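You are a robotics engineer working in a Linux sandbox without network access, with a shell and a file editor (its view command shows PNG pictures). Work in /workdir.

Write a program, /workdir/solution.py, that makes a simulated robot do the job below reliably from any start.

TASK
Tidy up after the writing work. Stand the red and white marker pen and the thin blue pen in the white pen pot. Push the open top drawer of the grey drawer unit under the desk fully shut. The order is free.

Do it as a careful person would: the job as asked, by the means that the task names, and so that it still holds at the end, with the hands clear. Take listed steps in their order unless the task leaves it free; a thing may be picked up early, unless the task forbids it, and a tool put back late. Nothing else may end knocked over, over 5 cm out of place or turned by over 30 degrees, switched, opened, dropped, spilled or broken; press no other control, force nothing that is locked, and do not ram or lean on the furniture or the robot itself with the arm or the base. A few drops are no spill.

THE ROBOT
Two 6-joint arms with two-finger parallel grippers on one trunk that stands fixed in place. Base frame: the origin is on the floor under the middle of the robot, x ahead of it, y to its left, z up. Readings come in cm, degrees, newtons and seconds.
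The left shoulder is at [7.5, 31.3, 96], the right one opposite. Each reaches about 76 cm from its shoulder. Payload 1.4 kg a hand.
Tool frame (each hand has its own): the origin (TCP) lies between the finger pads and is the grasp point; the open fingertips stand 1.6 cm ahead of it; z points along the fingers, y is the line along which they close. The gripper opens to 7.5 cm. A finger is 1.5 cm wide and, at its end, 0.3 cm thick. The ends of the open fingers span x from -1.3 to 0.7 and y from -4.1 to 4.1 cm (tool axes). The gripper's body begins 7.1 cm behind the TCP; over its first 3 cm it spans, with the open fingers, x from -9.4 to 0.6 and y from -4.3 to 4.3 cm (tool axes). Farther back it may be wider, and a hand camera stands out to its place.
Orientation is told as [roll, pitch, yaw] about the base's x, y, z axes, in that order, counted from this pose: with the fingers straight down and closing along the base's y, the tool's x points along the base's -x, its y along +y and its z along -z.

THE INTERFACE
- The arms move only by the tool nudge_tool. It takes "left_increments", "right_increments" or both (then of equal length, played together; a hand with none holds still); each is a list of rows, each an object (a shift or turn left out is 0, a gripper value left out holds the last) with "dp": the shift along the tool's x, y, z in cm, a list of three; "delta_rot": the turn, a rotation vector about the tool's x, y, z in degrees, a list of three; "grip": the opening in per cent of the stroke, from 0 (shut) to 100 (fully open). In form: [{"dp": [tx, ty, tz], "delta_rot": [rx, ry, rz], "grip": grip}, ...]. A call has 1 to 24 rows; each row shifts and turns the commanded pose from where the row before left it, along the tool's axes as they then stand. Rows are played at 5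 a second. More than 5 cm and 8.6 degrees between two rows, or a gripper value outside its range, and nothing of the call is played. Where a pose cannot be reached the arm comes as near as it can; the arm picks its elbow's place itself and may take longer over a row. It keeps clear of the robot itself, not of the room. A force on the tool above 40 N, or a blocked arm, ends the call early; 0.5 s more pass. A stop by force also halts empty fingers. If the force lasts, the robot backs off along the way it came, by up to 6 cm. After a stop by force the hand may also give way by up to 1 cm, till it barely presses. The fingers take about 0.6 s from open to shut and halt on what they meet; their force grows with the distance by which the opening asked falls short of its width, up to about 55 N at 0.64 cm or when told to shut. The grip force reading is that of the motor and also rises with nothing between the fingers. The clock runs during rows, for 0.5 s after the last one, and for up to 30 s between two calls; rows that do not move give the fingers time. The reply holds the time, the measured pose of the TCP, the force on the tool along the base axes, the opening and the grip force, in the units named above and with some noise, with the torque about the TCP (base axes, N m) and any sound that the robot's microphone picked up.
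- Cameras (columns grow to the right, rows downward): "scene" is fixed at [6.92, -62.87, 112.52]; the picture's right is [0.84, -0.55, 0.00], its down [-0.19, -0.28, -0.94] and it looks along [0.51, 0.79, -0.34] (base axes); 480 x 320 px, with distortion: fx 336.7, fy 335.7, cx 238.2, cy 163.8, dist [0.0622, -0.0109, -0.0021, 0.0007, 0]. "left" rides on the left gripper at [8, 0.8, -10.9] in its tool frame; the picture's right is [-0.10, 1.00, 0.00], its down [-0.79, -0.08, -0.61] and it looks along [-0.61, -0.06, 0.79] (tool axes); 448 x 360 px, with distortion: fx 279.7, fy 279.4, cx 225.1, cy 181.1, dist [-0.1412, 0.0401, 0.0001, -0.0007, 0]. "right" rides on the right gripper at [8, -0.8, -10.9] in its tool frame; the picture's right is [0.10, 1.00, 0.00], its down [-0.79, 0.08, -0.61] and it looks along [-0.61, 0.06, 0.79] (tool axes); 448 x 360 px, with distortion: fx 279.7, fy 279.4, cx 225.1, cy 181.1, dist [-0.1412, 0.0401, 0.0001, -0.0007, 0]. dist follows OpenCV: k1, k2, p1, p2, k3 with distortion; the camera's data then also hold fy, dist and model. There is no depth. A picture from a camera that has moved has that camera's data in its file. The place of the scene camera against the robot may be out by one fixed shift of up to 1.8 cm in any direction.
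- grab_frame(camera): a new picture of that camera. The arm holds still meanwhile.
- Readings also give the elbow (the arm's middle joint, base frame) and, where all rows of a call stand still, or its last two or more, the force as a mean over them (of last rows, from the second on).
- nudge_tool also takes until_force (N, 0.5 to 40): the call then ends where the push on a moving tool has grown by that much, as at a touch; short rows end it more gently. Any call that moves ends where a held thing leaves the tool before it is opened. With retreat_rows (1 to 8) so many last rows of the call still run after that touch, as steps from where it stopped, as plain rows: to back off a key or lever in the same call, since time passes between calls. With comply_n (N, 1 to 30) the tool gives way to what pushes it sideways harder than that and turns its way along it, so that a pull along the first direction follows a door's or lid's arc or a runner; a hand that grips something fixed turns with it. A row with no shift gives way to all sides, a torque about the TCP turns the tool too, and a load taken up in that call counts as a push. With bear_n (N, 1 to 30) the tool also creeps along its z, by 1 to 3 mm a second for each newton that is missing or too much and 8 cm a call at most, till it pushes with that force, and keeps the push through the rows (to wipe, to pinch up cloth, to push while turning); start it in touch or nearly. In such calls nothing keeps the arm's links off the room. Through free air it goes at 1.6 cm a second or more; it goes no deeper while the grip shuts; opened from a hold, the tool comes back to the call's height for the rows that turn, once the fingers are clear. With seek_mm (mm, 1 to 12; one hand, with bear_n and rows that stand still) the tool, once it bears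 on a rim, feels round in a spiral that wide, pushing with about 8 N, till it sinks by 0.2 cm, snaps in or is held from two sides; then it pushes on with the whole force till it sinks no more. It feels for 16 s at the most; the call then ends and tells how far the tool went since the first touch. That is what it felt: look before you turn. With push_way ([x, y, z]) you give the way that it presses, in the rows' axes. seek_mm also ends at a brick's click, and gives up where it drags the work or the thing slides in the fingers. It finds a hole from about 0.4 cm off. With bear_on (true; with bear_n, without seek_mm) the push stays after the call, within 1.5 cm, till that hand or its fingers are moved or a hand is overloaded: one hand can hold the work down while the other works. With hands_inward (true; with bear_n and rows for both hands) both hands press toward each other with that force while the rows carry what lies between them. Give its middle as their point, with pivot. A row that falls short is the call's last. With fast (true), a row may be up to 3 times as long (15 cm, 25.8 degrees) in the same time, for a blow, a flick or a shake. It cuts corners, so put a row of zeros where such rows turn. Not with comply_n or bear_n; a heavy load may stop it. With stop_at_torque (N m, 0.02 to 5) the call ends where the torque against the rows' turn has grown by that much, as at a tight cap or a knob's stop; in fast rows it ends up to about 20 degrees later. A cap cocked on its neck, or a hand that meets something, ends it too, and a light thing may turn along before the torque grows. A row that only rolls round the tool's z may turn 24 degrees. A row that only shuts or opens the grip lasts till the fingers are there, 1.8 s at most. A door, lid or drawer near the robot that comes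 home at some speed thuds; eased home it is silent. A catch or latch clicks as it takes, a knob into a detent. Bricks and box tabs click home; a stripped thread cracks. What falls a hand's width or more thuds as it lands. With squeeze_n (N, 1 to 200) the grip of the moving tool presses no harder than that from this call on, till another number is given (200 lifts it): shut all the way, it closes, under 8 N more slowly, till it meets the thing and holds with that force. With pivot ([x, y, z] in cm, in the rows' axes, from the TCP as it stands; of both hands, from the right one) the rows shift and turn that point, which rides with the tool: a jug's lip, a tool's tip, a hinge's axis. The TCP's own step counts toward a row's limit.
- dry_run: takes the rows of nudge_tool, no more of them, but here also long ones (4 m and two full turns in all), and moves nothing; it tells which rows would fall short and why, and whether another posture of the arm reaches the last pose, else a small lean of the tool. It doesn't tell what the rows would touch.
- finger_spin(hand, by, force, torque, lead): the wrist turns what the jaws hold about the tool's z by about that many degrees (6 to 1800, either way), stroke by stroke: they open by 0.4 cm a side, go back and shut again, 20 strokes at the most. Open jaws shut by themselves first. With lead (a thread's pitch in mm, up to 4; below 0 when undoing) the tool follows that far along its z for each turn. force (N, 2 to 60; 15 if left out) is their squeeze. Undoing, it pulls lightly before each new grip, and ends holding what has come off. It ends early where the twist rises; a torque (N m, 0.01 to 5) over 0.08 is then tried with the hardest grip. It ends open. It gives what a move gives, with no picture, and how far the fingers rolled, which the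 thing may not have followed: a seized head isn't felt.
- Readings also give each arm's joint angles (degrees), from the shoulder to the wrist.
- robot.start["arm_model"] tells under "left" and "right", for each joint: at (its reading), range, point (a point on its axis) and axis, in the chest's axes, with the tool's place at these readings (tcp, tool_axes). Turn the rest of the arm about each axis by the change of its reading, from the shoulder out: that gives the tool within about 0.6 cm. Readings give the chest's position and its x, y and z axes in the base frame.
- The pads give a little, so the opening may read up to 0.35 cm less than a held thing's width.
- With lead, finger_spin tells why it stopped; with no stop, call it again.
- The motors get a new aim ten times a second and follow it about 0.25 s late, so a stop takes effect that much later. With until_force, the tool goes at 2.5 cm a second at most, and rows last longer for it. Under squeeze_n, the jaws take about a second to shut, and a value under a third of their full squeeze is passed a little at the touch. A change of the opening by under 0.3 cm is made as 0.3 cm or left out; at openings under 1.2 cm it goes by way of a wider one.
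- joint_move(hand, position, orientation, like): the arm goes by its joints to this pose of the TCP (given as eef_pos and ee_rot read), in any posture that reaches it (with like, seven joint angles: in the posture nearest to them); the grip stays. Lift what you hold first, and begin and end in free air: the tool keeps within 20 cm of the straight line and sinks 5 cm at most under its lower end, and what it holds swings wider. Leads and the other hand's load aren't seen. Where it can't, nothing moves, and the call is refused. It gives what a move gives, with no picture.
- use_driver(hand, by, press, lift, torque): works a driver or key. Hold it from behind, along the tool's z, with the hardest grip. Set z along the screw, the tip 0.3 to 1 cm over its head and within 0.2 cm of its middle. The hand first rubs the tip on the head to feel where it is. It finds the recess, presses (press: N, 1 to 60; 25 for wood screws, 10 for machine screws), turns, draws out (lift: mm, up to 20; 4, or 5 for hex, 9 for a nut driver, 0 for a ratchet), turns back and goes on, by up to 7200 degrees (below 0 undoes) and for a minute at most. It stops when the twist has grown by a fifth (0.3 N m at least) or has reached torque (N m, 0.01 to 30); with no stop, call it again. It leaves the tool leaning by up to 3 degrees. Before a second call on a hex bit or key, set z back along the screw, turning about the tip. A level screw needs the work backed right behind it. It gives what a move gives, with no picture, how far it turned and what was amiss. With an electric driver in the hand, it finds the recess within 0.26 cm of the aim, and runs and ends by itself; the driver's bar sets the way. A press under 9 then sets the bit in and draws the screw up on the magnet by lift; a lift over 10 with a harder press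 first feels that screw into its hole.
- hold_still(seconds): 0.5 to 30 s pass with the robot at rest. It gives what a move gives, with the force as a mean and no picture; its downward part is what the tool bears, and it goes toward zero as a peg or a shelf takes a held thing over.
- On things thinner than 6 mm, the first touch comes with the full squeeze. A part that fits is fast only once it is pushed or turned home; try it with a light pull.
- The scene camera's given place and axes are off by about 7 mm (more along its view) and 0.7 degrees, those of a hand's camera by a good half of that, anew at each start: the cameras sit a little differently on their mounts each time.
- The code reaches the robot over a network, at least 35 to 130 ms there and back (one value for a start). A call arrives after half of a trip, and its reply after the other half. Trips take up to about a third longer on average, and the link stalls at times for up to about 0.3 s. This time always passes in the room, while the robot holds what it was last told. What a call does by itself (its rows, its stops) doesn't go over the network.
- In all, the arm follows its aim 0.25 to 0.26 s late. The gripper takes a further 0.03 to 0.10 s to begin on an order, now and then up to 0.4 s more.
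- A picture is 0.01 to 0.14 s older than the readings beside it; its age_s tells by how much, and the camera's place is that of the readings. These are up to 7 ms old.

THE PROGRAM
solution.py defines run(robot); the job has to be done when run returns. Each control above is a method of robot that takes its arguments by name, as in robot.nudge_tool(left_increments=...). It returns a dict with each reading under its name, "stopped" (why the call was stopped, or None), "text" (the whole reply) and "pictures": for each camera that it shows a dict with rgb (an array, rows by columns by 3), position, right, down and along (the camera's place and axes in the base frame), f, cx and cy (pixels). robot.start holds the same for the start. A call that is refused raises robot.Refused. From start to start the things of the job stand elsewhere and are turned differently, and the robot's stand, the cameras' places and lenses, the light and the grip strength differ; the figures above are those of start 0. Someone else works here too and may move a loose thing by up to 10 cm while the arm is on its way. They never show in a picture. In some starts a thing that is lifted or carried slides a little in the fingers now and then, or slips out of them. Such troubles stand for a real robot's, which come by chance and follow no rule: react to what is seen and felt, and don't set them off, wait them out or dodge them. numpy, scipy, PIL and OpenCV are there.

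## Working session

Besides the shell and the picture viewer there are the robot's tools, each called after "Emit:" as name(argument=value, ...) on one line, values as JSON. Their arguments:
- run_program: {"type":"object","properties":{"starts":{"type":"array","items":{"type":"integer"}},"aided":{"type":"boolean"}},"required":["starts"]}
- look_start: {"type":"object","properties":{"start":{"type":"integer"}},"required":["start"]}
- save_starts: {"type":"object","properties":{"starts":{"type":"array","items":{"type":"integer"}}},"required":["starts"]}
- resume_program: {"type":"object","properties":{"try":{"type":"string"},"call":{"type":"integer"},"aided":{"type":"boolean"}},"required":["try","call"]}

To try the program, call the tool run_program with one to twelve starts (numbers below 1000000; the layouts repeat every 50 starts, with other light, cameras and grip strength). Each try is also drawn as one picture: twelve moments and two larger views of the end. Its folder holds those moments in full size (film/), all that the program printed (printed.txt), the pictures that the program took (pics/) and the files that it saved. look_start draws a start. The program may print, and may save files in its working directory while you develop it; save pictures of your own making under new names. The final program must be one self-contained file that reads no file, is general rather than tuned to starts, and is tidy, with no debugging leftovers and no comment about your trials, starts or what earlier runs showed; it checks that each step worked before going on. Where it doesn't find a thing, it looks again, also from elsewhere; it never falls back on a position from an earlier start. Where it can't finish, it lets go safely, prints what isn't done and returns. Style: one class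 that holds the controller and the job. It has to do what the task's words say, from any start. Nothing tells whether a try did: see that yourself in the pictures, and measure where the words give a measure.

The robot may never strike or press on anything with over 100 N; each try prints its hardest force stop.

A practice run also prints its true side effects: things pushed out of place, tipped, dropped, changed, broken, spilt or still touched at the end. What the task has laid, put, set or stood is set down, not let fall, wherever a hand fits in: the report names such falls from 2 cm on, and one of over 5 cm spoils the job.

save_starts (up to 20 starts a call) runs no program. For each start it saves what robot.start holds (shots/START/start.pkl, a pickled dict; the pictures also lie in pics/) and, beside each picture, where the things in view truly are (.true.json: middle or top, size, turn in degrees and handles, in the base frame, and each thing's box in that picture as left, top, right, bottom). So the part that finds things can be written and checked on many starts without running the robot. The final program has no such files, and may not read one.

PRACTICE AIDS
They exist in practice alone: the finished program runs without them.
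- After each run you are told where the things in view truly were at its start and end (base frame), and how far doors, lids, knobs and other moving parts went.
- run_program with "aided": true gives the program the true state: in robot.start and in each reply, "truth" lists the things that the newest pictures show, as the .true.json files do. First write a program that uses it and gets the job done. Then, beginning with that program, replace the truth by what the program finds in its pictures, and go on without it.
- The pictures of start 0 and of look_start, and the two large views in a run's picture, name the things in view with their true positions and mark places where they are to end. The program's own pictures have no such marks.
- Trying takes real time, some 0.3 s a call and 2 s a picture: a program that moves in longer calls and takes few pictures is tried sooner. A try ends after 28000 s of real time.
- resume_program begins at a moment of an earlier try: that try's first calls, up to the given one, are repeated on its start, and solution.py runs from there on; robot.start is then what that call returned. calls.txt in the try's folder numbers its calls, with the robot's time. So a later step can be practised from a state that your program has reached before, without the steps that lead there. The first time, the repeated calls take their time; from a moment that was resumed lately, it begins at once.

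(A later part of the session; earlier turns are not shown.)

```bash
cd /workdir && ls && wc -l src/*.py && cat build.sh && cat src/a_head.py
```

```text
arm.py
ba.py
ba13.txt
ba5.pkl
build.sh
cache.pkl
d1.pkl
d2.pkl
design.py
det.py
det.sh
det2.py
e1.py
e2.py
e2lib.py
e3.py
ed.py
exp_bank.py
explib.py
fitj.py
grips.py
kin.py
lg.py
mont.py
o1.txt
o2.txt
off1.py
off2.py
off3.py
pics
runs
shots
solution.py
src
src_v1
start0
strips.py
summ.py
t1.py
t2.py
t3.py
t4.py
t5.py
t6.py
t7.py
t8.py
t9.py
tp.py
util.py
v
z1.py
zo.py
  210 src/a_head.py
  452 src/b_see.py
  379 src/c_plan.py
  436 src/d_job.py
   81 src/z_dev.py
 1558 total
#!/bin/sh
cd /workdir; cat src/a_head.py src/b_see.py src/c_plan.py src/d_job.py > solution.py
[ "$1" = final ] || cat src/z_dev.py >> solution.py
python3 -c "import ast;ast.parse(open('solution.py').read())" && wc -l solution.py
"""Stand the marker and the blue pen in the pen pot and shut the drawer under the desk.

The hands first look the desk over from a few poses. Those pictures calibrate both arms and
give the places of the things. Each pen is then taken near one end, with a grip chosen so that
the same hand can turn it upright over the pot; a pen that lies badly for that is first laid
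down in a better place. The free hand watches. Lengths are in cm and angles in degrees.
"""
import contextlib
import itertools
from collections import Counter, defaultdict
from types import SimpleNamespace

import cv2
import numpy as np
from scipy.spatial.transform import Rotation

HANDS = ("left", "right")
OTHER = {"left": "right", "right": "left"}
UP = np.array([0.0, 0.0, 1.0])
TOOL_DOWN = np.diag([-1.0, 1.0, -1.0])

# Arm: joints are (turn, shoulder, elbow, wrist pitch, wrist yaw, roll), all counted right-handed.
UPPER_ARM, FOREARM, WRIST_LINK, SHOULDER_OUT, ELBOW_BEND = 26.4, 25.23, 7.4, 2.0, 13.76
WRIST_TO_TCP = np.array([4.42, 0.0, 16.62])
JOINT_LOW = np.array([-100.0, -40.0, 28.0, -84.0, -68.0, -113.0])
JOINT_HIGH = np.array([100.0, 113.0, 150.0, 84.0, 68.0, 113.0])
MIRROR = {"left": np.array([-1, 1, 1, 1, -1, -1]), "right": np.ones(6)}
STROKE = 7.5
FINGERTIP = np.array([-0.15, 0.0, 1.6])
TIP_SPHERES, FINGER_SPHERES, HAND_SPHERES, COARSE_SPHERES = 6, 16, 31, (6, 23, 29)
ZOOM, BORDER = 1.5, 30
ROBOT_BOXES = (((-10, -45, 82), (16.5, 45, 89.5)), ((-20, -16, 0), (10, 16, 130)))

# Poses of the right arm that look down at the drawer and over the desk; the left arm mirrors them.
DRAWER_VIEW = (30, 0, 100, 80, 0, 30)
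DESK_VIEWS = ((48, 31, 73, 77, -39, 59), (22, 16, 69, 68, 7, 79), (27, 49, 40, 71, 22, -16),
              (18, -7, 106, 51, 26, 10), (44, -5, 91, 61, -24, -11))
REST, REST_OVER_DESK = (0, 0, 100, 60, 0, 0), (0, 36, 55, 72, 0, 0)

# The things. Along its axis a pen has stretches that are tinted, plain (without its tint), pale
# against the dark desk, dark against the white pot, or void (beyond its ends).
WHITE, BRIGHTNESS, DARKNESS, REDNESS, BLUENESS = range(5)
PENS = {
    "marker": SimpleNamespace(
        half=6.75, radius=0.92, grip_in=2.2, bank=27, tint=REDNESS, patch=4.4,
        tinted=(-6.75, -6.5, -6.2, 2.4, 3.0, 3.7, 4.4, 5.1, 5.7, 6.3, 6.75), plain=(-7.7, -5.2, -3, 0, 1.0, 1.6, 7.6, 8.2),
        pale=(-5.5, -4.5, -3.3, -2.1, -0.9, 0.3, 1.5), dark=(), void=(-9.5, -8.5, 8.5, 9.5)),
    "blue pen": SimpleNamespace(
        half=7.1, radius=0.5, grip_in=2.9, bank=20, tint=BLUENESS, patch=-2.3,
        tinted=(-6.1, -5.6, -5.0, -4.1, -3.2, -2.3, -0.7, 0.2, 0.9, 1.4), plain=(-8.5, -7.7, -7.1, 2.3, 3, 4),
        pale=(2.5, 3.3, 4.1, 4.9, 5.5, 6.0, 6.4), dark=(1.2, 2.2, 3, 3.8, 4.6),
        void=(-11, -10.6, -10.1, -9.5, -8.7, -7.9)),
}
POT_RADIUS, POT_INSIDE, POT_HEIGHT, POT_FLOOR = 4.0, 3.65, 9.8, 0.4
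FRONT_HALF_WIDTH, FRONT_HEIGHT, FRONT_THICKNESS, BOX_HALF_WIDTH = 21.0, 13.0, 1.8, 17.5
HANDLE_HALF_WIDTH, HANDLE_DEPTH, DRAWER_TRAVEL = 8.5, 4.0, 28.0
DESK_HEIGHT_GUESS, DESK_THICKNESS, CLEAR_DEPTH, CLUTTER_HEIGHT = 76.0, 5.5, 31.0, 25.0

# A hold is (side of the hand on which the pen's free end lies, tilt of the fingers toward that end).
HOLDS = ((1, -10), (1, 0), (1, 10), (1, 20), (1, 30), (-1, 10), (-1, 25), (-1, 35), (-1, 40), (-1, 45))
HOVER, OPENING, RAKE, MOVED = 11.5, 2.8, 9.0, 10.0
SOFT_GRIP, FULL_GRIP, PUSH = 22, 200, 12
RELAY_COST, RAKE_COST, PEN_FIT, MOST_TRIES = 6.0, 5.5, 0.55, 10


class DeskTidier:
    """The controller of both arms, and the job."""

    def __init__(self, robot):
        self.robot = robot
        self.reading = robot.start
        self.random = np.random.default_rng(0)
        self.base = {hand: np.array(robot.start["arm_model"][hand]["point"][0][:2]
                                    + [robot.start["chest position"][2]]) for hand in HANDS}
        self.joint_error = {hand: np.zeros(6) for hand in HANDS}
        self.mount_error = {hand: np.zeros(6) for hand in HANDS}
        self.mount = {hand: self.mount_of(hand, robot.start["pictures"][hand]) for hand in HANDS}
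        self.command = {hand: self.read_pose(hand) for hand in HANDS}
        self.aim = {hand: self.joints(hand) for hand in HANDS}
        self.trim = {hand: np.zeros(6) for hand in HANDS}
        self.adrift = set()
        self.desk = DESK_HEIGHT_GUESS
        self.edge = None
        self.pot = None
        self.pot_was = None
        self.drawer = None
        self.drawer_home = None
        self.lying = {}
        self.standing = {}
        self.held = None
        self.drawer_shut = False
        self.tries = Counter()
        self.relays = Counter()
        self.failed = defaultdict(list)

    # ------------------------------------------------------------------ geometry

    @staticmethod
    def unit(vectors):
        return vectors / np.maximum(np.linalg.norm(vectors, axis=-1, keepdims=True), 1e-9)

    @staticmethod
    def turn(vectors):
        """Rotation matrices of rotation vectors in degrees."""
        return Rotation.from_rotvec(vectors, degrees=True).as_matrix()

    @staticmethod
    def level(azimuth):
        """Level unit vectors with these azimuths."""
        angle = np.radians(azimuth)
        return np.stack([np.cos(angle), np.sin(angle), np.zeros_like(angle)], -1)

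    @staticmethod
    def grid(*axes):
        """All combinations of the axes' values, one flat array for each axis."""
        return [values.ravel() for values in np.meshgrid(*axes, indexing="ij")]

    @staticmethod
    def segment_distance(points, start, end):
        span = end - start
        share = ((points - start) * span).sum(-1) / (span * span).sum(-1)
        return np.linalg.norm(points - start - np.clip(share, 0, 1)[..., None] * span, axis=-1)

    @staticmethod
    def box_distance(points, low, high):
        beyond = np.maximum(np.subtract(low, points), np.subtract(points, high))
        return np.linalg.norm(np.maximum(beyond, 0), axis=-1) + np.minimum(beyond.max(-1), 0)

    def chain(self, hand, joints):
        """The arm's shoulder, elbow, wrist and tool for arrays of joint angles."""
        turn, shoulder, elbow, pitch, yaw, roll = np.moveaxis(np.asarray(joints, float), -1, 0)
        out, side = self.level(turn), self.level(turn + 90)

        def leaning(angle):
            angle = np.radians(angle)[..., None]
            return out * np.sin(angle) + UP * np.cos(angle)

        arm = SimpleNamespace(shoulder=self.base[hand] + SHOULDER_OUT * out)
        arm.elbow = arm.shoulder + UPPER_ARM * leaning(shoulder)
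        arm.bend = arm.elbow + FOREARM * leaning(shoulder + elbow - ELBOW_BEND)
        link, arm.under = leaning(shoulder + elbow + pitch), leaning(shoulder + elbow + pitch + 90)
        arm.wrist = arm.bend + WRIST_LINK * link
        yaw, roll = np.radians(yaw)[..., None], np.radians(roll)[..., None]
        z = link * np.cos(yaw) + side * np.sin(yaw)
        x = arm.under * np.cos(roll) + np.cross(z, arm.under) * np.sin(roll)
        arm.axes = np.stack([x, np.cross(z, x), z], -1)
        arm.tcp = arm.wrist + arm.axes @ WRIST_TO_TCP
        return arm

    def forward(self, hand, joints):
        arm = self.chain(hand, joints)
        return arm.tcp, arm.axes

    def inverse(self, hand, tcp, axes):
        """Joint angles for tool poses; out of reach, the elbow comes out straight."""
        wrist = tcp - axes @ WRIST_TO_TCP - self.base[hand]
        turn = np.degrees(np.arctan2(wrist[..., 1], wrist[..., 0]))
        out, side, z = self.level(turn), self.level(turn + 90), axes[..., 2]
        yaw = np.arcsin(np.clip((z * side).sum(-1), -1, 1))
        lean = np.arctan2((z * out).sum(-1), z[..., 2]) % (2 * np.pi)
        ahead = np.hypot(wrist[..., 0], wrist[..., 1]) - SHOULDER_OUT - WRIST_LINK * np.sin(lean)
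        above = wrist[..., 2] - WRIST_LINK * np.cos(lean)
        fold = np.arccos(np.clip((ahead ** 2 + above ** 2 - UPPER_ARM ** 2 - FOREARM ** 2)
                                 / (2 * UPPER_ARM * FOREARM), -1, 1))
        shoulder = np.arctan2(ahead, above) - np.arctan2(FOREARM * np.sin(fold),
                                                         UPPER_ARM + FOREARM * np.cos(fold))
        elbow = fold + np.radians(ELBOW_BEND)
        under = out * np.cos(lean)[..., None] - UP * np.sin(lean)[..., None]
        roll = np.arctan2((np.cross(under, axes[..., 0]) * z).sum(-1), (under * axes[..., 0]).sum(-1))
        return np.degrees(np.stack([np.radians(turn), shoulder, elbow, lean - shoulder - elbow, yaw, roll], -1))

    def joint_margin(self, hand, joints):
        """Degrees that true joint angles keep from the ends of their working range."""
        motors = joints - self.joint_error[hand]
        return np.minimum(motors - JOINT_LOW, JOINT_HIGH - motors).min(-1)

    def read_pose(self, hand):
        turned = Rotation.from_euler("xyz", self.reading[f"{hand}_ee_rot"], degrees=True).as_matrix()
        return np.array(self.reading[f"{hand}_eef_pos"], float), turned @ TOOL_DOWN

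    def joints(self, hand):
        """The true joint angles as the arm stands."""
        return self.inverse(hand, *self.read_pose(hand)) + self.joint_error[hand]

    def pose(self, hand):
        """The true pose of the tool as it stands."""
        return self.forward(hand, self.joints(hand))

    def gap(self, hand):
        return self.reading[f"{hand}_finger_gap"]

    def spheres(self, hand, joints, gap):
        """Spheres that cover the arm, as (centres, radii). The first four are the fingertips."""
        finger = [(0.3, 0.15, 1.3, 0.3), (-0.6, 0.15, 1.3, 0.3), (0.0, 0.3, -0.3, 0.6), (-1.5, 0.3, -0.5, 0.5),
                  (-0.3, 0.7, -2.5, 0.9), (-3.0, 0.5, -2.7, 0.6), (-0.8, 1.3, -5.0, 1.4), (-4.6, 1.0, -5.3, 1.0),
                  (-0.5, 2.3, -7.4, 1.2), (-4.4, 2.3, -7.4, 1.2), (-8.4, 2.3, -7.6, 1.2)]
        parts = [(x, side * (gap / 2 + y), z, radius) for x, y, z, radius in finger for side in (1, -1)]
        parts += [(x, y, -8.6, 1.7) for x in (-1.0, -4.4, -7.9) for y in (-2.9, 0.0, 2.9)]
        aside = 0.8 if hand == "left" else -0.8
        parts += [(-4.4, 0, -12, 3.6), (-4.4, 0, -16.6, 3.8), (2, 0, -12.8, 0.9), (5, aside, -12.4, 0.9),
                  (8.8, aside, -11.9, 1.8)]
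        parts = np.array(parts)
        arm = self.chain(hand, joints)
        links = [(arm.wrist - 4 * arm.under, 4.0), (arm.wrist - 7 * arm.under, 3.3), (arm.bend, 4.5),
                 (arm.elbow, 5.5)]
        links += [(arm.bend + share * (arm.elbow - arm.bend), 4.0) for share in (0.2, 0.4, 0.6, 0.8)]
        centres = np.concatenate([arm.tcp[..., None, :] + parts[:, :3] @ np.swapaxes(arm.axes, -1, -2),
                                  np.stack([centre for centre, _ in links], -2)], -2)
        return centres, np.concatenate([parts[:, 3], [radius for _, radius in links]])
```

```bash
cd /workdir && cat src/b_see.py
```

```text
    # ------------------------------------------------------------------ pictures

    def look(self, hand):
        """Take a picture with a hand's camera."""
        return self.make_view(hand, self.robot.grab_frame(camera=hand)["pictures"][hand])

    def mount_of(self, hand, picture):
        """The place and the axes of a hand's camera in its tool's frame."""
        tcp, axes = self.read_pose(hand)
        left, _, right = np.linalg.svd(np.array([picture["right"], picture["down"], picture["along"]], float).T)
        return axes.T @ (np.array(picture["position"], float) - tcp), axes.T @ left @ right

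    def make_view(self, hand, picture):
        """Straighten a picture, and note its colours and where the robot hides the room."""
        lens = np.array([[picture["f"], 0, picture["cx"]], [0, picture.get("fy", picture["f"]), picture["cy"]],
                         [0, 0, 1.0]])
        view = SimpleNamespace(hand=hand, focal=picture["f"] * ZOOM,
                               middle=(lens[:2, 2] + BORDER) * ZOOM)
        straight = np.array([[view.focal, 0, view.middle[0]], [0, view.focal, view.middle[1]], [0, 0, 1.0]])
        height, width = picture["rgb"].shape[:2]
        size = (int((width + 2 * BORDER) * ZOOM), int((height + 2 * BORDER) * ZOOM))
        columns, rows = cv2.initUndistortRectifyMap(lens, np.array(picture.get("dist", [0.0] * 5), float), None,
                                                    straight, size, cv2.CV_32FC1)
        view.rgb = cv2.remap(np.ascontiguousarray(picture["rgb"]), columns, rows, cv2.INTER_CUBIC,
                             borderMode=cv2.BORDER_REPLICATE)
        view.colours = self.colour_maps(view.rgb)

        view.mount, view.motors = self.mount_of(hand, picture), self.inverse(hand, *self.read_pose(hand))
        self.place_camera(view, self.joint_error[hand], self.mount_error[hand])

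        hidden = ((columns < 1) | (columns > width - 2) | (rows < 1) | (rows > height - 2)).astype(np.uint8)
        tcp, axes = self.pose(hand)
        half = self.gap(hand) / 2
        finger = np.array([(0.7, 0, 1.6), (-1, 0, 1.6), (0.7, 0.4, 1.6), (0.7, 0, -7.1), (0.7, 3.4, -6.4),
                           (-9.4, 0, -7), (-9.4, 3.4, -6.4)]) + (0, half, 0)
        body = np.array([(x, y * (half + 3.2), z) for x in (0.7, -9.4) for y in (-1, 1) for z in (-6.6, -9.5)])
        own = np.zeros_like(hidden)
        for part in (finger, finger * (1, -1, 1), body):
            cv2.fillConvexPoly(own, cv2.convexHull(self.project(view, tcp + part @ axes.T)[0].astype(np.int32)), 1)
        hidden |= cv2.dilate(own, cv2.getStructuringElement(cv2.MORPH_ELLIPSE, (21, 21)))
        view.free = np.where(hidden, 0, np.inf).astype(np.float32)
        other = OTHER[hand]
        centres, radii = self.spheres(other, self.joints(other), self.gap(other))
        for pixel, depth, radius in zip(*self.project(view, centres), radii):
            if depth > radius + 1:
                disc = np.zeros_like(hidden)
                cv2.circle(disc, pixel.astype(int).tolist(), int((radius + 0.5) / depth * view.focal), 1, -1)
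                np.minimum(view.free, depth - radius, out=view.free, where=disc > 0)
        return view

    @staticmethod
    def colour_maps(rgb):
        """The whiteness, brightness, darkness, redness and blueness of each pixel."""
        red, green, blue = np.moveaxis(cv2.GaussianBlur(rgb.astype(np.float32), (0, 0), 0.8), -1, 0)
        most, least = np.maximum(np.maximum(red, green), blue), np.minimum(np.minimum(red, green), blue)
        white = np.clip((least - 55) / 60, 0, 1) * np.clip((0.36 - (most - least) / (most + 1)) / 0.14, 0, 1)
        bright = np.log(most + 25) / 4
        return np.stack([white, bright, -bright, np.maximum(red - np.maximum(green, blue), 0) / (red + 40),
                         np.maximum(blue - np.maximum(green, red), 0) / (blue + 40)], -1)

    def place_camera(self, view, joint_error, mount_error):
        tcp, axes = self.forward(view.hand, view.motors + joint_error)
        view.position = tcp + axes @ (view.mount[0] + mount_error[3:])
        view.axes = axes @ self.turn(mount_error[:3]) @ view.mount[1]

    @staticmethod
    def project(view, points):
        """Pixels and depths of points."""
        local = (points - view.position) @ view.axes
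        depth = local[..., 2]
        return local[..., :2] / np.maximum(depth, 0.3)[..., None] * view.focal + view.middle, depth

    def onto_level(self, view, pixels, height):
        """Where the rays of pixels meet a level plane."""
        rays = np.column_stack([(pixels - view.middle) / view.focal, np.ones(len(pixels))]) @ view.axes.T
        return view.position + rays * ((height - view.position[2]) / np.minimum(rays[:, 2], -1e-3))[:, None]

    def behind_pot(self, eye, points):
        """Which points the pot's wall hides from an eye."""
        start, rays = eye - self.pot, points - eye
        square = (rays[..., :2] ** 2).sum(-1) + 1e-9
        nearest = -(rays[..., :2] @ start[:2]) / square
        chord = nearest ** 2 - (start[:2] @ start[:2] - POT_RADIUS ** 2) / square
        shares = nearest + np.multiply.outer((-1, 1), np.sqrt(np.maximum(chord, 0)))
        return (chord > 0) & ((shares > 0) & (shares < 1) & (start[2] + shares * rays[..., 2] < POT_HEIGHT + 0.2)).any(0)

    # ------------------------------------------------------------------ calibration

    def matched_rays(self, views):
        """Rays to the same spots from pairs of views: (first view, second view, its ray, its ray)."""
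        finder, found = cv2.SIFT_create(nfeatures=1200, contrastThreshold=0.012), []
        for view in views:
            grey = (255 * (cv2.cvtColor(view.rgb, cv2.COLOR_RGB2GRAY) / 255.0) ** 0.7).astype(np.uint8)
            spots, looks = finder.detectAndCompute(grey, cv2.erode(np.isinf(view.free).astype(np.uint8),
                                                                    np.ones((7, 7), np.uint8)))
            if looks is None:
                spots, looks = [], np.zeros((0, 128), np.float32)
            pixels = np.array([spot.pt for spot in spots]).reshape(-1, 2) - 0.25
            found.append(((pixels - view.middle) / view.focal, np.sqrt(looks / looks.sum(1, keepdims=True))))
        pairs = []
        for a, b in itertools.combinations(range(len(views)), 2):
            if min(len(found[a][0]), len(found[b][0])) < 8:
                continue
            unlike = np.sqrt(np.maximum(2 - 2 * found[a][1] @ found[b][1].T, 0))
            best, second = np.partition(unlike, 1, axis=1)[:, :2].T
            partner = unlike.argmin(1)
            own = np.flatnonzero((best < 0.8 * second) & (unlike.argmin(0)[partner] == np.arange(len(partner))))
            rays = [self.unit(np.column_stack([spots, np.ones(len(spots))]))
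                    for spots in (found[a][0][own], found[b][0][partner[own]])]
            across = self.unit(views[b].position - views[a].position)
            miss = np.cross(rays[0] @ views[a].axes.T, rays[1] @ views[b].axes.T) @ across
            keep = self.random.permutation(np.flatnonzero(np.abs(miss) < 0.15))[:80]
            if len(keep) >= 6:
                pairs.append((np.full(len(keep), a), np.full(len(keep), b), rays[0][keep], rays[1][keep]))
        return [np.concatenate(column) for column in zip(*pairs)]

    def calibrate(self, views):
        """Find the joints' and the camera mounts' errors, so that rays to the same spots meet.

        Each view may also be off by a little of its own, for the play in the joints.
        Returns how many pairs of rays meet in the end.
        """
        matches = self.matched_rays(views)
        if not matches:
            return 0
        first, second, first_rays, second_rays = matches
        spread = np.concatenate([([1.5] * 5 + [2.5] + [0.3] * 3 + [0.25] * 3) * 2,
                                 ([0.15] * 3 + [0.1] * 3) * len(views)])
        errors, rows, close = np.zeros(len(spread)), np.arange(len(first))[:, None], 0
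        for scale in np.concatenate([np.geomspace(25, 1, 22), np.ones(4)]):
            positions, axes, slopes = [], [], np.zeros((len(views), 6, len(spread)))
            for index, view in enumerate(views):
                own, play = 12 * HANDS.index(view.hand), 24 + 6 * index
                placed = []
                for nudge in np.vstack([np.eye(12) * 1e-3, np.zeros(12)]):
                    self.place_camera(view, *np.split(errors[own:own + 12] + nudge, 2))
                    placed.append((view.position, view.axes))
                turned = Rotation.from_matrix([nudged @ view.axes.T for _, nudged in placed[:12]])
                slopes[index, :3, own:own + 12] = turned.as_rotvec(degrees=True).T * 1e3
                slopes[index, 3:, own:own + 12] = np.array([moved - view.position for moved, _ in placed[:12]]).T * 1e3
                slopes[index, :, play:play + 6] = np.eye(6)
                view.position = view.position + errors[play + 3:play + 6]
                view.axes = self.turn(errors[play:play + 3]) @ view.axes
                positions.append(view.position)
                axes.append(view.axes)
            positions, axes = np.array(positions), np.array(axes)
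            a, b = np.einsum("nij,nj->ni", axes[first], first_rays), np.einsum("nij,nj->ni", axes[second], second_rays)
            across, normal = positions[second] - positions[first], np.cross(a, b)
            about_a, about_b = np.cross(b, across), np.cross(across, a)
            to_pixels = (views[0].focal / ZOOM / np.sqrt((about_a ** 2 + about_b ** 2).sum(1)))[:, None]
            miss = (across * normal).sum(1) * to_pixels[:, 0]
            by_view = np.zeros((len(first), len(views) * 6))
            by_view[rows, 6 * first[:, None] + np.arange(6)] = np.hstack([np.radians(np.cross(a, about_a)), -normal])
            by_view[rows, 6 * second[:, None] + np.arange(6)] = np.hstack([np.radians(np.cross(b, about_b)), normal])
            slope = by_view * to_pixels @ slopes.reshape(-1, len(spread))
            weight = 1 / (1 + (miss / scale) ** 2) ** 2 / scale ** 2
            errors -= np.linalg.solve(slope.T * weight @ slope + np.diag(spread ** -2.0),
                                      slope.T @ (weight * miss) + errors / spread ** 2)
            close = int((np.abs(miss) < 1).sum())
        for index, hand in enumerate(HANDS):
            self.joint_error[hand], self.mount_error[hand] = np.split(errors[12 * index:12 * index + 12], 2)
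        return close

    # ------------------------------------------------------------------ finding things

    def sample(self, view, points, colours, hidden_by_pot=False):
        """The colour values at points, and which of the points the view can see."""
        pixels, depths = self.project(view, points)
        columns = np.clip(pixels[..., 0] + 0.5, 0, view.free.shape[1] - 1).astype(int)
        rows = np.clip(pixels[..., 1] + 0.5, 0, view.free.shape[0] - 1).astype(int)
        seen = (depths > 1) & (depths < view.free[rows, columns])
        if hidden_by_pot and self.pot is not None:
            seen &= ~self.behind_pot(view.position, points)
        return view.colours[rows, columns, colours], seen

    def agreement(self, views, probes, hidden_by_pot=False):
        """How well the views agree with a model in each of many places, from 0 to 1.

        probes(view) gives groups of (points for each place, colour, whether it should show there).
        Returns the overall agreement, the agreement of the worst group in sight, and the share
        of the coloured groups that are in sight.
        """
        hits, counts = 0.0, 0.0
        for view in views:
            points, colours, wanted = zip(*probes(view))
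            sizes, wanted = np.array([group.shape[1] for group in points]), np.array(wanted)
            values, seen = self.sample(view, np.concatenate(points, 1), np.repeat(colours, sizes), hidden_by_pot)
            right = np.where(np.repeat(wanted, sizes), values, 1 - values) * seen
            hits = hits + np.add.reduceat(right, np.cumsum(sizes) - sizes, 1) / sizes
            counts = counts + np.add.reduceat(seen.astype(float), np.cumsum(sizes) - sizes, 1) / sizes
        fits = (hits + 0.02) / (counts + 0.04)
        overall = (fits[:, wanted].mean(1) + fits[:, ~wanted].mean(1)) / 2
        return overall, np.where(counts > 0.3, fits, 1).min(1), (counts[:, wanted] > 0.3).mean(1)

    def best_place(self, judge, start, spread, trust=0.0):
        """Search round a start for the place that judge(places) rates best.

        A judge gives each place's fit, the support of its most telling feature, and the share of it in sight.
        With trust, a place counts the less the farther it is from the start.
        """
        start, spread = np.array(start, float), np.array(spread, float)
        middle, width = start, spread
        for _ in range(7):
            places = middle + width * self.random.standard_normal((160, len(start)))
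            away = (((places - start) / np.maximum(spread, 1e-9)) ** 2).sum(1)
            best = places[np.argsort(trust * away - judge(places)[0])[:20]]
            middle, width = best.mean(0), 0.3 * width + 0.8 * best.std(0)
        fit, support, seen = (float(value[0]) for value in judge(middle[None]))
        return SimpleNamespace(place=middle, fit=fit, support=support, seen=seen)

    def ridges(self, view, name, middles, directions, spots, colour, hidden_by_pot=False):
        """How much a pen stands out in a colour against what lies on both sides of it, from 0 to 1.

        Returns that, and whether it is in sight, for each place of the pen and each spot along its axis.
        """
        pen, along = PENS[name], np.array(spots, float)
        sight = view.position - middles
        distance, toward = np.linalg.norm(sight, axis=1, keepdims=True), (sight * directions).sum(1, keepdims=True)
        facing = self.unit(sight - toward * directions)
        end_on = np.clip(3 * np.sign(along) * toward / distance, 0, 1)
        forward = 0.85 * pen.radius * (1 - end_on * (1 + np.sign(np.abs(along) - pen.half)))
        points = middles[:, None] + along[:, None] * directions[:, None] + forward[..., None] * facing[:, None]
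        aside, flank = np.cross(directions, facing), pen.radius + 0.15 + 2.0 * ZOOM * distance / view.focal
        values, seen = self.sample(view, np.stack([points + (side * width * aside)[:, None] for side in (-1, 1)
                                                   for width in (pen.radius / 2, flank)]), colour, hidden_by_pot)
        ridge = np.maximum(values[::2].mean(0) - 0.8 * values[1::2].max(0) - 0.2 * values[1::2].min(0), 0)
        return np.stack([ridge / (ridge + 0.08), np.ones_like(ridge)]) * seen.all(0)

    def raised_agreement(self, views, name, middles, directions):
        """The agreement with a pen that is off the desk, the strength of its tint, and the share of it in sight."""
        pen = PENS[name]
        sums = sum(self.ridges(view, name, middles, directions, pen.tinted + pen.plain, pen.tint) for view in views)
        (on, ons), (off, offs) = (part.sum(-1) for part in np.split(sums, [len(pen.tinted)], -1))
        return on / (ons + 1) - 0.5 * off / (offs + 1), on / (ons + 1), ons / len(pen.tinted) / len(views)

    def lying_agreement(self, views, name, slack=0.0):
        """A judge of places (x, y, height of the desk, azimuth) of a lying pen, by its tint and its pale part.

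        Each view may put the pen to one side by the slack.
        """
        pen = PENS[name]
        sizes = [len(spots) for spots in (pen.tinted, pen.plain, pen.pale, pen.void)]
        weights = np.repeat(np.array([1, -1, 0.5, -0.5]) / sizes, sizes)
        shifts = np.unique([-slack, 0, slack])[:, None, None]

        def judge(places):
            middles = places[:, :3] + pen.radius * UP + shifts * self.level(places[:, 3] + 90)
            axis, sums = (middles.reshape(-1, 3), np.tile(self.level(places[:, 3]), (len(shifts), 1))), 0.0
            for view in views:
                both = np.concatenate([self.ridges(view, name, *axis, pen.tinted + pen.plain, pen.tint, True),
                                       self.ridges(view, name, *axis, pen.pale + pen.void, BRIGHTNESS, True)], -1)
                both = both.reshape(2, len(shifts), len(places), -1)
                sums = sums + both[:, (both[0, ..., :sizes[0]]).sum(-1).argmax(0), np.arange(len(places))]
            ridge = (sums[0] + 0.02) / (sums[1] + 0.1)
            among_clutter = np.maximum(places[:, 0] - self.edge - CLEAR_DEPTH + 7, 0)
            return ridge @ weights - 0.03 * among_clutter, ridge[:, :sizes[0]].mean(1), (sums[1, :, :sizes[0]] > 0).mean(1)

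        return judge

    def find_lying(self, views, name):
        """Search the clear part of the desk for a lying pen. Returns the best place, or None."""
        pen, starts = PENS[name], []
        for view in views:
            tint = cv2.morphologyEx(view.colours[..., pen.tint], cv2.MORPH_TOPHAT, np.ones((61, 61), np.uint8))
            peaks = (tint > 0.12) & (tint == cv2.dilate(tint, np.ones((13, 13), np.uint8))) & (view.free > 0)
            spots = self.onto_level(view, np.argwhere(peaks)[:, ::-1], self.desk + pen.radius)
            spots = spots[(np.abs(spots[:, 0] - self.edge - CLEAR_DEPTH / 2) < CLEAR_DEPTH / 2) & (np.abs(spots[:, 1]) < 70)]
            index, azimuth, shift = self.grid(np.arange(len(spots)), np.arange(0, 360, 6.0), np.array([-2, 0, 2]))
            middles = spots[index] - (pen.patch + shift)[:, None] * self.level(azimuth)
            places = np.column_stack([middles[:, :2], np.full(len(index), self.desk), azimuth])
            if len(places):
                starts.append(places[np.argsort(-self.lying_agreement([view], name)(places)[0])[:40]])
        if not starts:
            return None
        places, judge = np.vstack(starts), self.lying_agreement(views, name, 0.4 * (len(views) > 1))
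        fits, found = judge(places)[0], []
        for _ in range(2):
            start = places[fits.argmax()]
            found.append(self.best_place(judge, start, (0.7, 0.7, 0, 4)))
            fits[np.linalg.norm(places[:, :2] - start[:2], axis=1) < 8] = -1
        best, slides = max(found, key=lambda candidate: candidate.fit), np.arange(-8, 8.1, 0.4)
        turned = best.place + np.column_stack([np.outer(slides, self.level(best.place[3])), np.full(len(slides), 180)])
        turned = self.best_place(judge, turned[judge(turned)[0].argmax()], (0.4, 0.4, 0, 3))
        best = turned if turned.fit > best.fit else best
        return best if best.fit > PEN_FIT else None

    def standing_axes(self, name, places):
        """Middles and directions of a pen in the pot at places (x, y at the floor, x, y at the rim, way up)."""
        pen = PENS[name]
        feet, necks = (np.column_stack([spots / np.maximum(np.hypot(*spots.T) / (POT_INSIDE - pen.radius), 1)[:, None],
                                        np.full(len(places), height)])
                       for spots, height in ((places[:, :2], POT_FLOOR + 0.2), (places[:, 2:4], POT_HEIGHT)))
        upward = self.unit(necks - feet)
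        return self.pot + feet + pen.half * upward, upward * places[:, 4:]

    def find_standing(self, views, name):
        """Search the pot for a pen. Returns the best place, or None."""
        def judge(places):
            axes = self.standing_axes(name, places)
            fit, strength, seen = self.raised_agreement(views, name, *axes)
            dark, darks = sum(self.ridges(view, name, *axes, PENS[name].dark, DARKNESS) for view in views).sum(-1)
            return fit + 0.6 * dark / (darks + 1), strength, seen

        places = np.column_stack([self.random.uniform(-3.3, 3.3, (8000, 4)), self.random.choice((-1, 1), 8000)])
        starts = places[np.argsort(-judge(places)[0])[:4]]
        best = max((self.best_place(judge, start, (0.6, 0.6, 0.4, 0.4, 0)) for start in starts),
                   key=lambda candidate: candidate.fit)
        return best if best.fit > 0.3 else None

    def measure_held(self, view):
        """See how the held pen sits in the fingers, and note it. Returns whether it was seen."""
        held, half = self.held, PENS[self.held.name].half
        tcp, axes = self.pose(held.hand)
        length = held.tip @ held.way - FINGERTIP @ held.way

        def shifted(places):
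            slide, across, swing = places.T
            ways = self.turn(np.outer(swing, (0, 1, 0))) @ held.way
            pivots = held.tip - length * held.way + np.outer(across, np.cross((0, 1, 0), held.way))
            return pivots + (length + slide)[:, None] * ways, ways

        def judge(places):
            tips, ways = shifted(places)
            return self.raised_agreement([view], held.name, tcp + (tips - half * ways) @ axes.T, held.end * -ways @ axes.T)

        near = self.best_place(judge, (0, 0, 0), (1.0, 0.5, 7), trust=0.008)
        places = np.column_stack(self.grid(np.arange(-6, 3, 0.7), np.arange(-1, 1.1, 0.5), np.arange(-90, 91, 3.0)))
        far = self.best_place(judge, places[judge(places)[0].argmax()], (0.5, 0.3, 2))
        found = far if far.fit > near.fit + 0.15 else near
        if found.fit > 0.35:
            held.tip, held.way = (values[0] for values in shifted(found.place[None]))
        return found.fit > 0.35

    def track_pot(self, views):
        """Bring the pot's place up to date; it is forgotten if it has clearly gone. Returns whether it was seen."""
        near = self.best_place(self.pot_agreement(views), self.pot, (0.8, 0.8, 0), trust=0.004)
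        found = near if self.convincing(near) else self.find_pot(views)
        if found:
            self.standing = {name: (middle + found.place - self.pot, direction)
                             for name, (middle, direction) in self.standing.items()}
            self.pot = found.place
        elif near.seen >= 0.6 and near.fit < 0.7:
            self.pot, self.pot_was, self.standing = None, self.pot, {}
        return found is not None

    def track_lying(self, views, name):
        """Bring a lying pen's place up to date, by the first view if it can; it is forgotten if none shows it."""
        near = self.best_place(self.lying_agreement(views[:1], name), self.lying.pop(name), (0.8, 0.8, 0, 6), 0.004)
        found = self.find_lying(views[:1], name)
        if near.fit > PEN_FIT and (found is None or found.fit < near.fit + 0.12):
            found = near
        found = found or self.find_lying(views, name)
        if found:
            self.lying[name] = found.place

    def still_lies(self, view, name):
        """Whether a view from close above shows a lying pen where it is thought to be."""
        place = self.lying[name]
        near = self.best_place(self.lying_agreement([view], name), place, (0.6, 0.6, 0, 5), 0.004)
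        return near.fit + near.support > 0.7 and np.linalg.norm(near.place[:2] - place[:2]) < 1.5

    def pot_stays(self, view):
        """Whether a view shows the pot where it was last seen."""
        before = self.pot
        self.track_pot([view])
        return self.pot is not None and np.linalg.norm(self.pot - before) < 2

    @staticmethod
    def convincing(found):
        return found.fit > 0.62 + 0.18 * found.seen + 0.05 * (found.support < 0.3) and found.seen >= 0.6

    def pot_agreement(self, views):
        """A judge of places (x, y, height of the desk) of the upright pot."""
        def judge(places):
            def probes(view):
                sight = view.position - places
                facing = np.degrees(np.arctan2(sight[:, 1], sight[:, 0]))[:, None]
                outside = POT_RADIUS + 0.15 + 2.0 * ZOOM * np.linalg.norm(sight, axis=1)[:, None] / view.focal
                flank = np.degrees(np.arccos(np.minimum(outside / np.hypot(sight[:, :1], sight[:, 1:2]), 1)))

                def points(azimuth, radius, height):
                    azimuth, radius, height = np.broadcast_arrays(facing + azimuth, radius, height)
                    return places[:, None] + radius[..., None] * self.level(azimuth) + height[..., None] * UP

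                quarter, heights = np.linspace(-40, 40, 7), np.linspace(1.5, POT_HEIGHT - 0.5, 7)
                groups = [(points(side + quarter, POT_RADIUS - 0.15, POT_HEIGHT - 0.15), WHITE, True)
                          for side in (0, 90, 180, 270)]
                groups.append((points(quarter * 1.7, POT_RADIUS - 0.3, 0.6), WHITE, True))
                groups.append((points(np.repeat(quarter * 1.5, 3), POT_RADIUS - 0.2, np.tile([2, 3.5, 5], 7)),
                               WHITE, True))
                groups += [(points(side * flank, outside, heights), WHITE, False) for side in (-1, 1)]
                groups.append((points(180 + quarter * 1.6, outside, POT_HEIGHT + 0.3), WHITE, False))
                groups.append((points(quarter * 1.6, outside, -0.3), WHITE, False))
                return groups

            return self.agreement(views, probes)

        return judge

    def find_pot(self, views, height_spread=0.0):
        """Search the whole desk for the upright pot. Returns the best place, or None."""
        x, y = self.grid(np.arange(36, 90, 1.5), np.arange(-45, 50, 1.5))
        places, judge = np.column_stack([x, y, np.full(len(x), self.desk)]), self.pot_agreement(views)
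        fits, found = judge(places)[0], []
        for _ in range(3):
            start = places[fits.argmax()]
            found.append(self.best_place(judge, start, (1, 1, height_spread)))
            fits[np.linalg.norm(places - start, axis=1) < 6] = 0
        best = max(found, key=lambda candidate: candidate.fit)
        return best if self.convincing(best) else None

    def find_drawer(self, views):
        """The place of the open drawer (x of its face, y of its middle, z of its top), or None.

        From above, the top of its front and of its box is lighter than its shaded face and than the floor.
        """
        outlines = [[((0.6, y, 0), (-0.7, y, 0)) for y in np.linspace(*span, 9) * (FRONT_HALF_WIDTH - 1)]
                    for span in ((-1, 0), (0, 1))]
        for side in (-1, 1):
            ear, box = side * FRONT_HALF_WIDTH, side * BOX_HALF_WIDTH
            outlines += [[((x, ear - side * 0.8, 0), (x, ear + side, 0)) for x in np.linspace(0.4, 1.4, 9)],
                         [((1.2, y, 0), (FRONT_THICKNESS + 0.8, y, 0)) for y in ear - side * np.linspace(0.4, 2.2, 9)],
                         [((x, box - side * 0.7, -2), (x, box + side * 1.5, -2)) for x in np.linspace(4, 11, 9)]]

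        def judge(places):
            points, sums = places[:, None, None, None] + np.array(outlines), 0.0
            for view in views:
                (white, seen), (bright, _) = (self.sample(view, points, colour) for colour in (WHITE, BRIGHTNESS))
                step = np.clip(-10 * np.diff(bright)[..., 0], 0, 1) + np.clip(-np.diff(white)[..., 0], 0, 1)
                sums = sums + (np.stack([step * (1 + white[..., 0]) / 4, np.ones_like(step)]) * seen.all(-1)).sum(-1)
            fits = sums[0] / (sums[1] + 0.5)
            return fits.mean(1), fits.min(1), (sums[1] > 0).mean(1)

        places = np.column_stack(self.grid(np.arange(15, 52, 0.8), np.arange(-30, 31, 1.5),
                                           self.desk - np.array([16, 19, 22])))
        best = max((self.best_place(judge, start, (0.6, 1, 1.5)) for start in places[np.argsort(-judge(places)[0])[:3]]),
                   key=lambda candidate: candidate.fit)
        return best if best.fit > 0.44 else None

    def find_edge(self, views):
        """The x of the desk's front edge: the dark glass begins there against all that lies below."""
        x, y = np.arange(25, 62, 0.2), np.arange(-35, 36, 1.0)
        points = np.stack(np.broadcast_arrays(x[:, None], y, self.desk - 0.7), -1)
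        steps = np.zeros(len(x) - 6)
        for view in views:
            pixels, depths = self.project(view, points)
            pixels = pixels.astype(np.float32)
            grey = cv2.remap(view.rgb.max(-1), pixels[..., 0], pixels[..., 1], cv2.INTER_LINEAR).astype(float)
            seen = (depths > 1) & (depths < cv2.remap(view.free, pixels[..., 0], pixels[..., 1], cv2.INTER_NEAREST))
            steps += (np.clip(np.log((grey[:-6] + 20) / (grey[6:] + 20)), -1, 1) * seen[:-6] * seen[6:]).sum(1)
        return float(x[3 + np.convolve(steps, np.ones(5), "same").argmax()])
```

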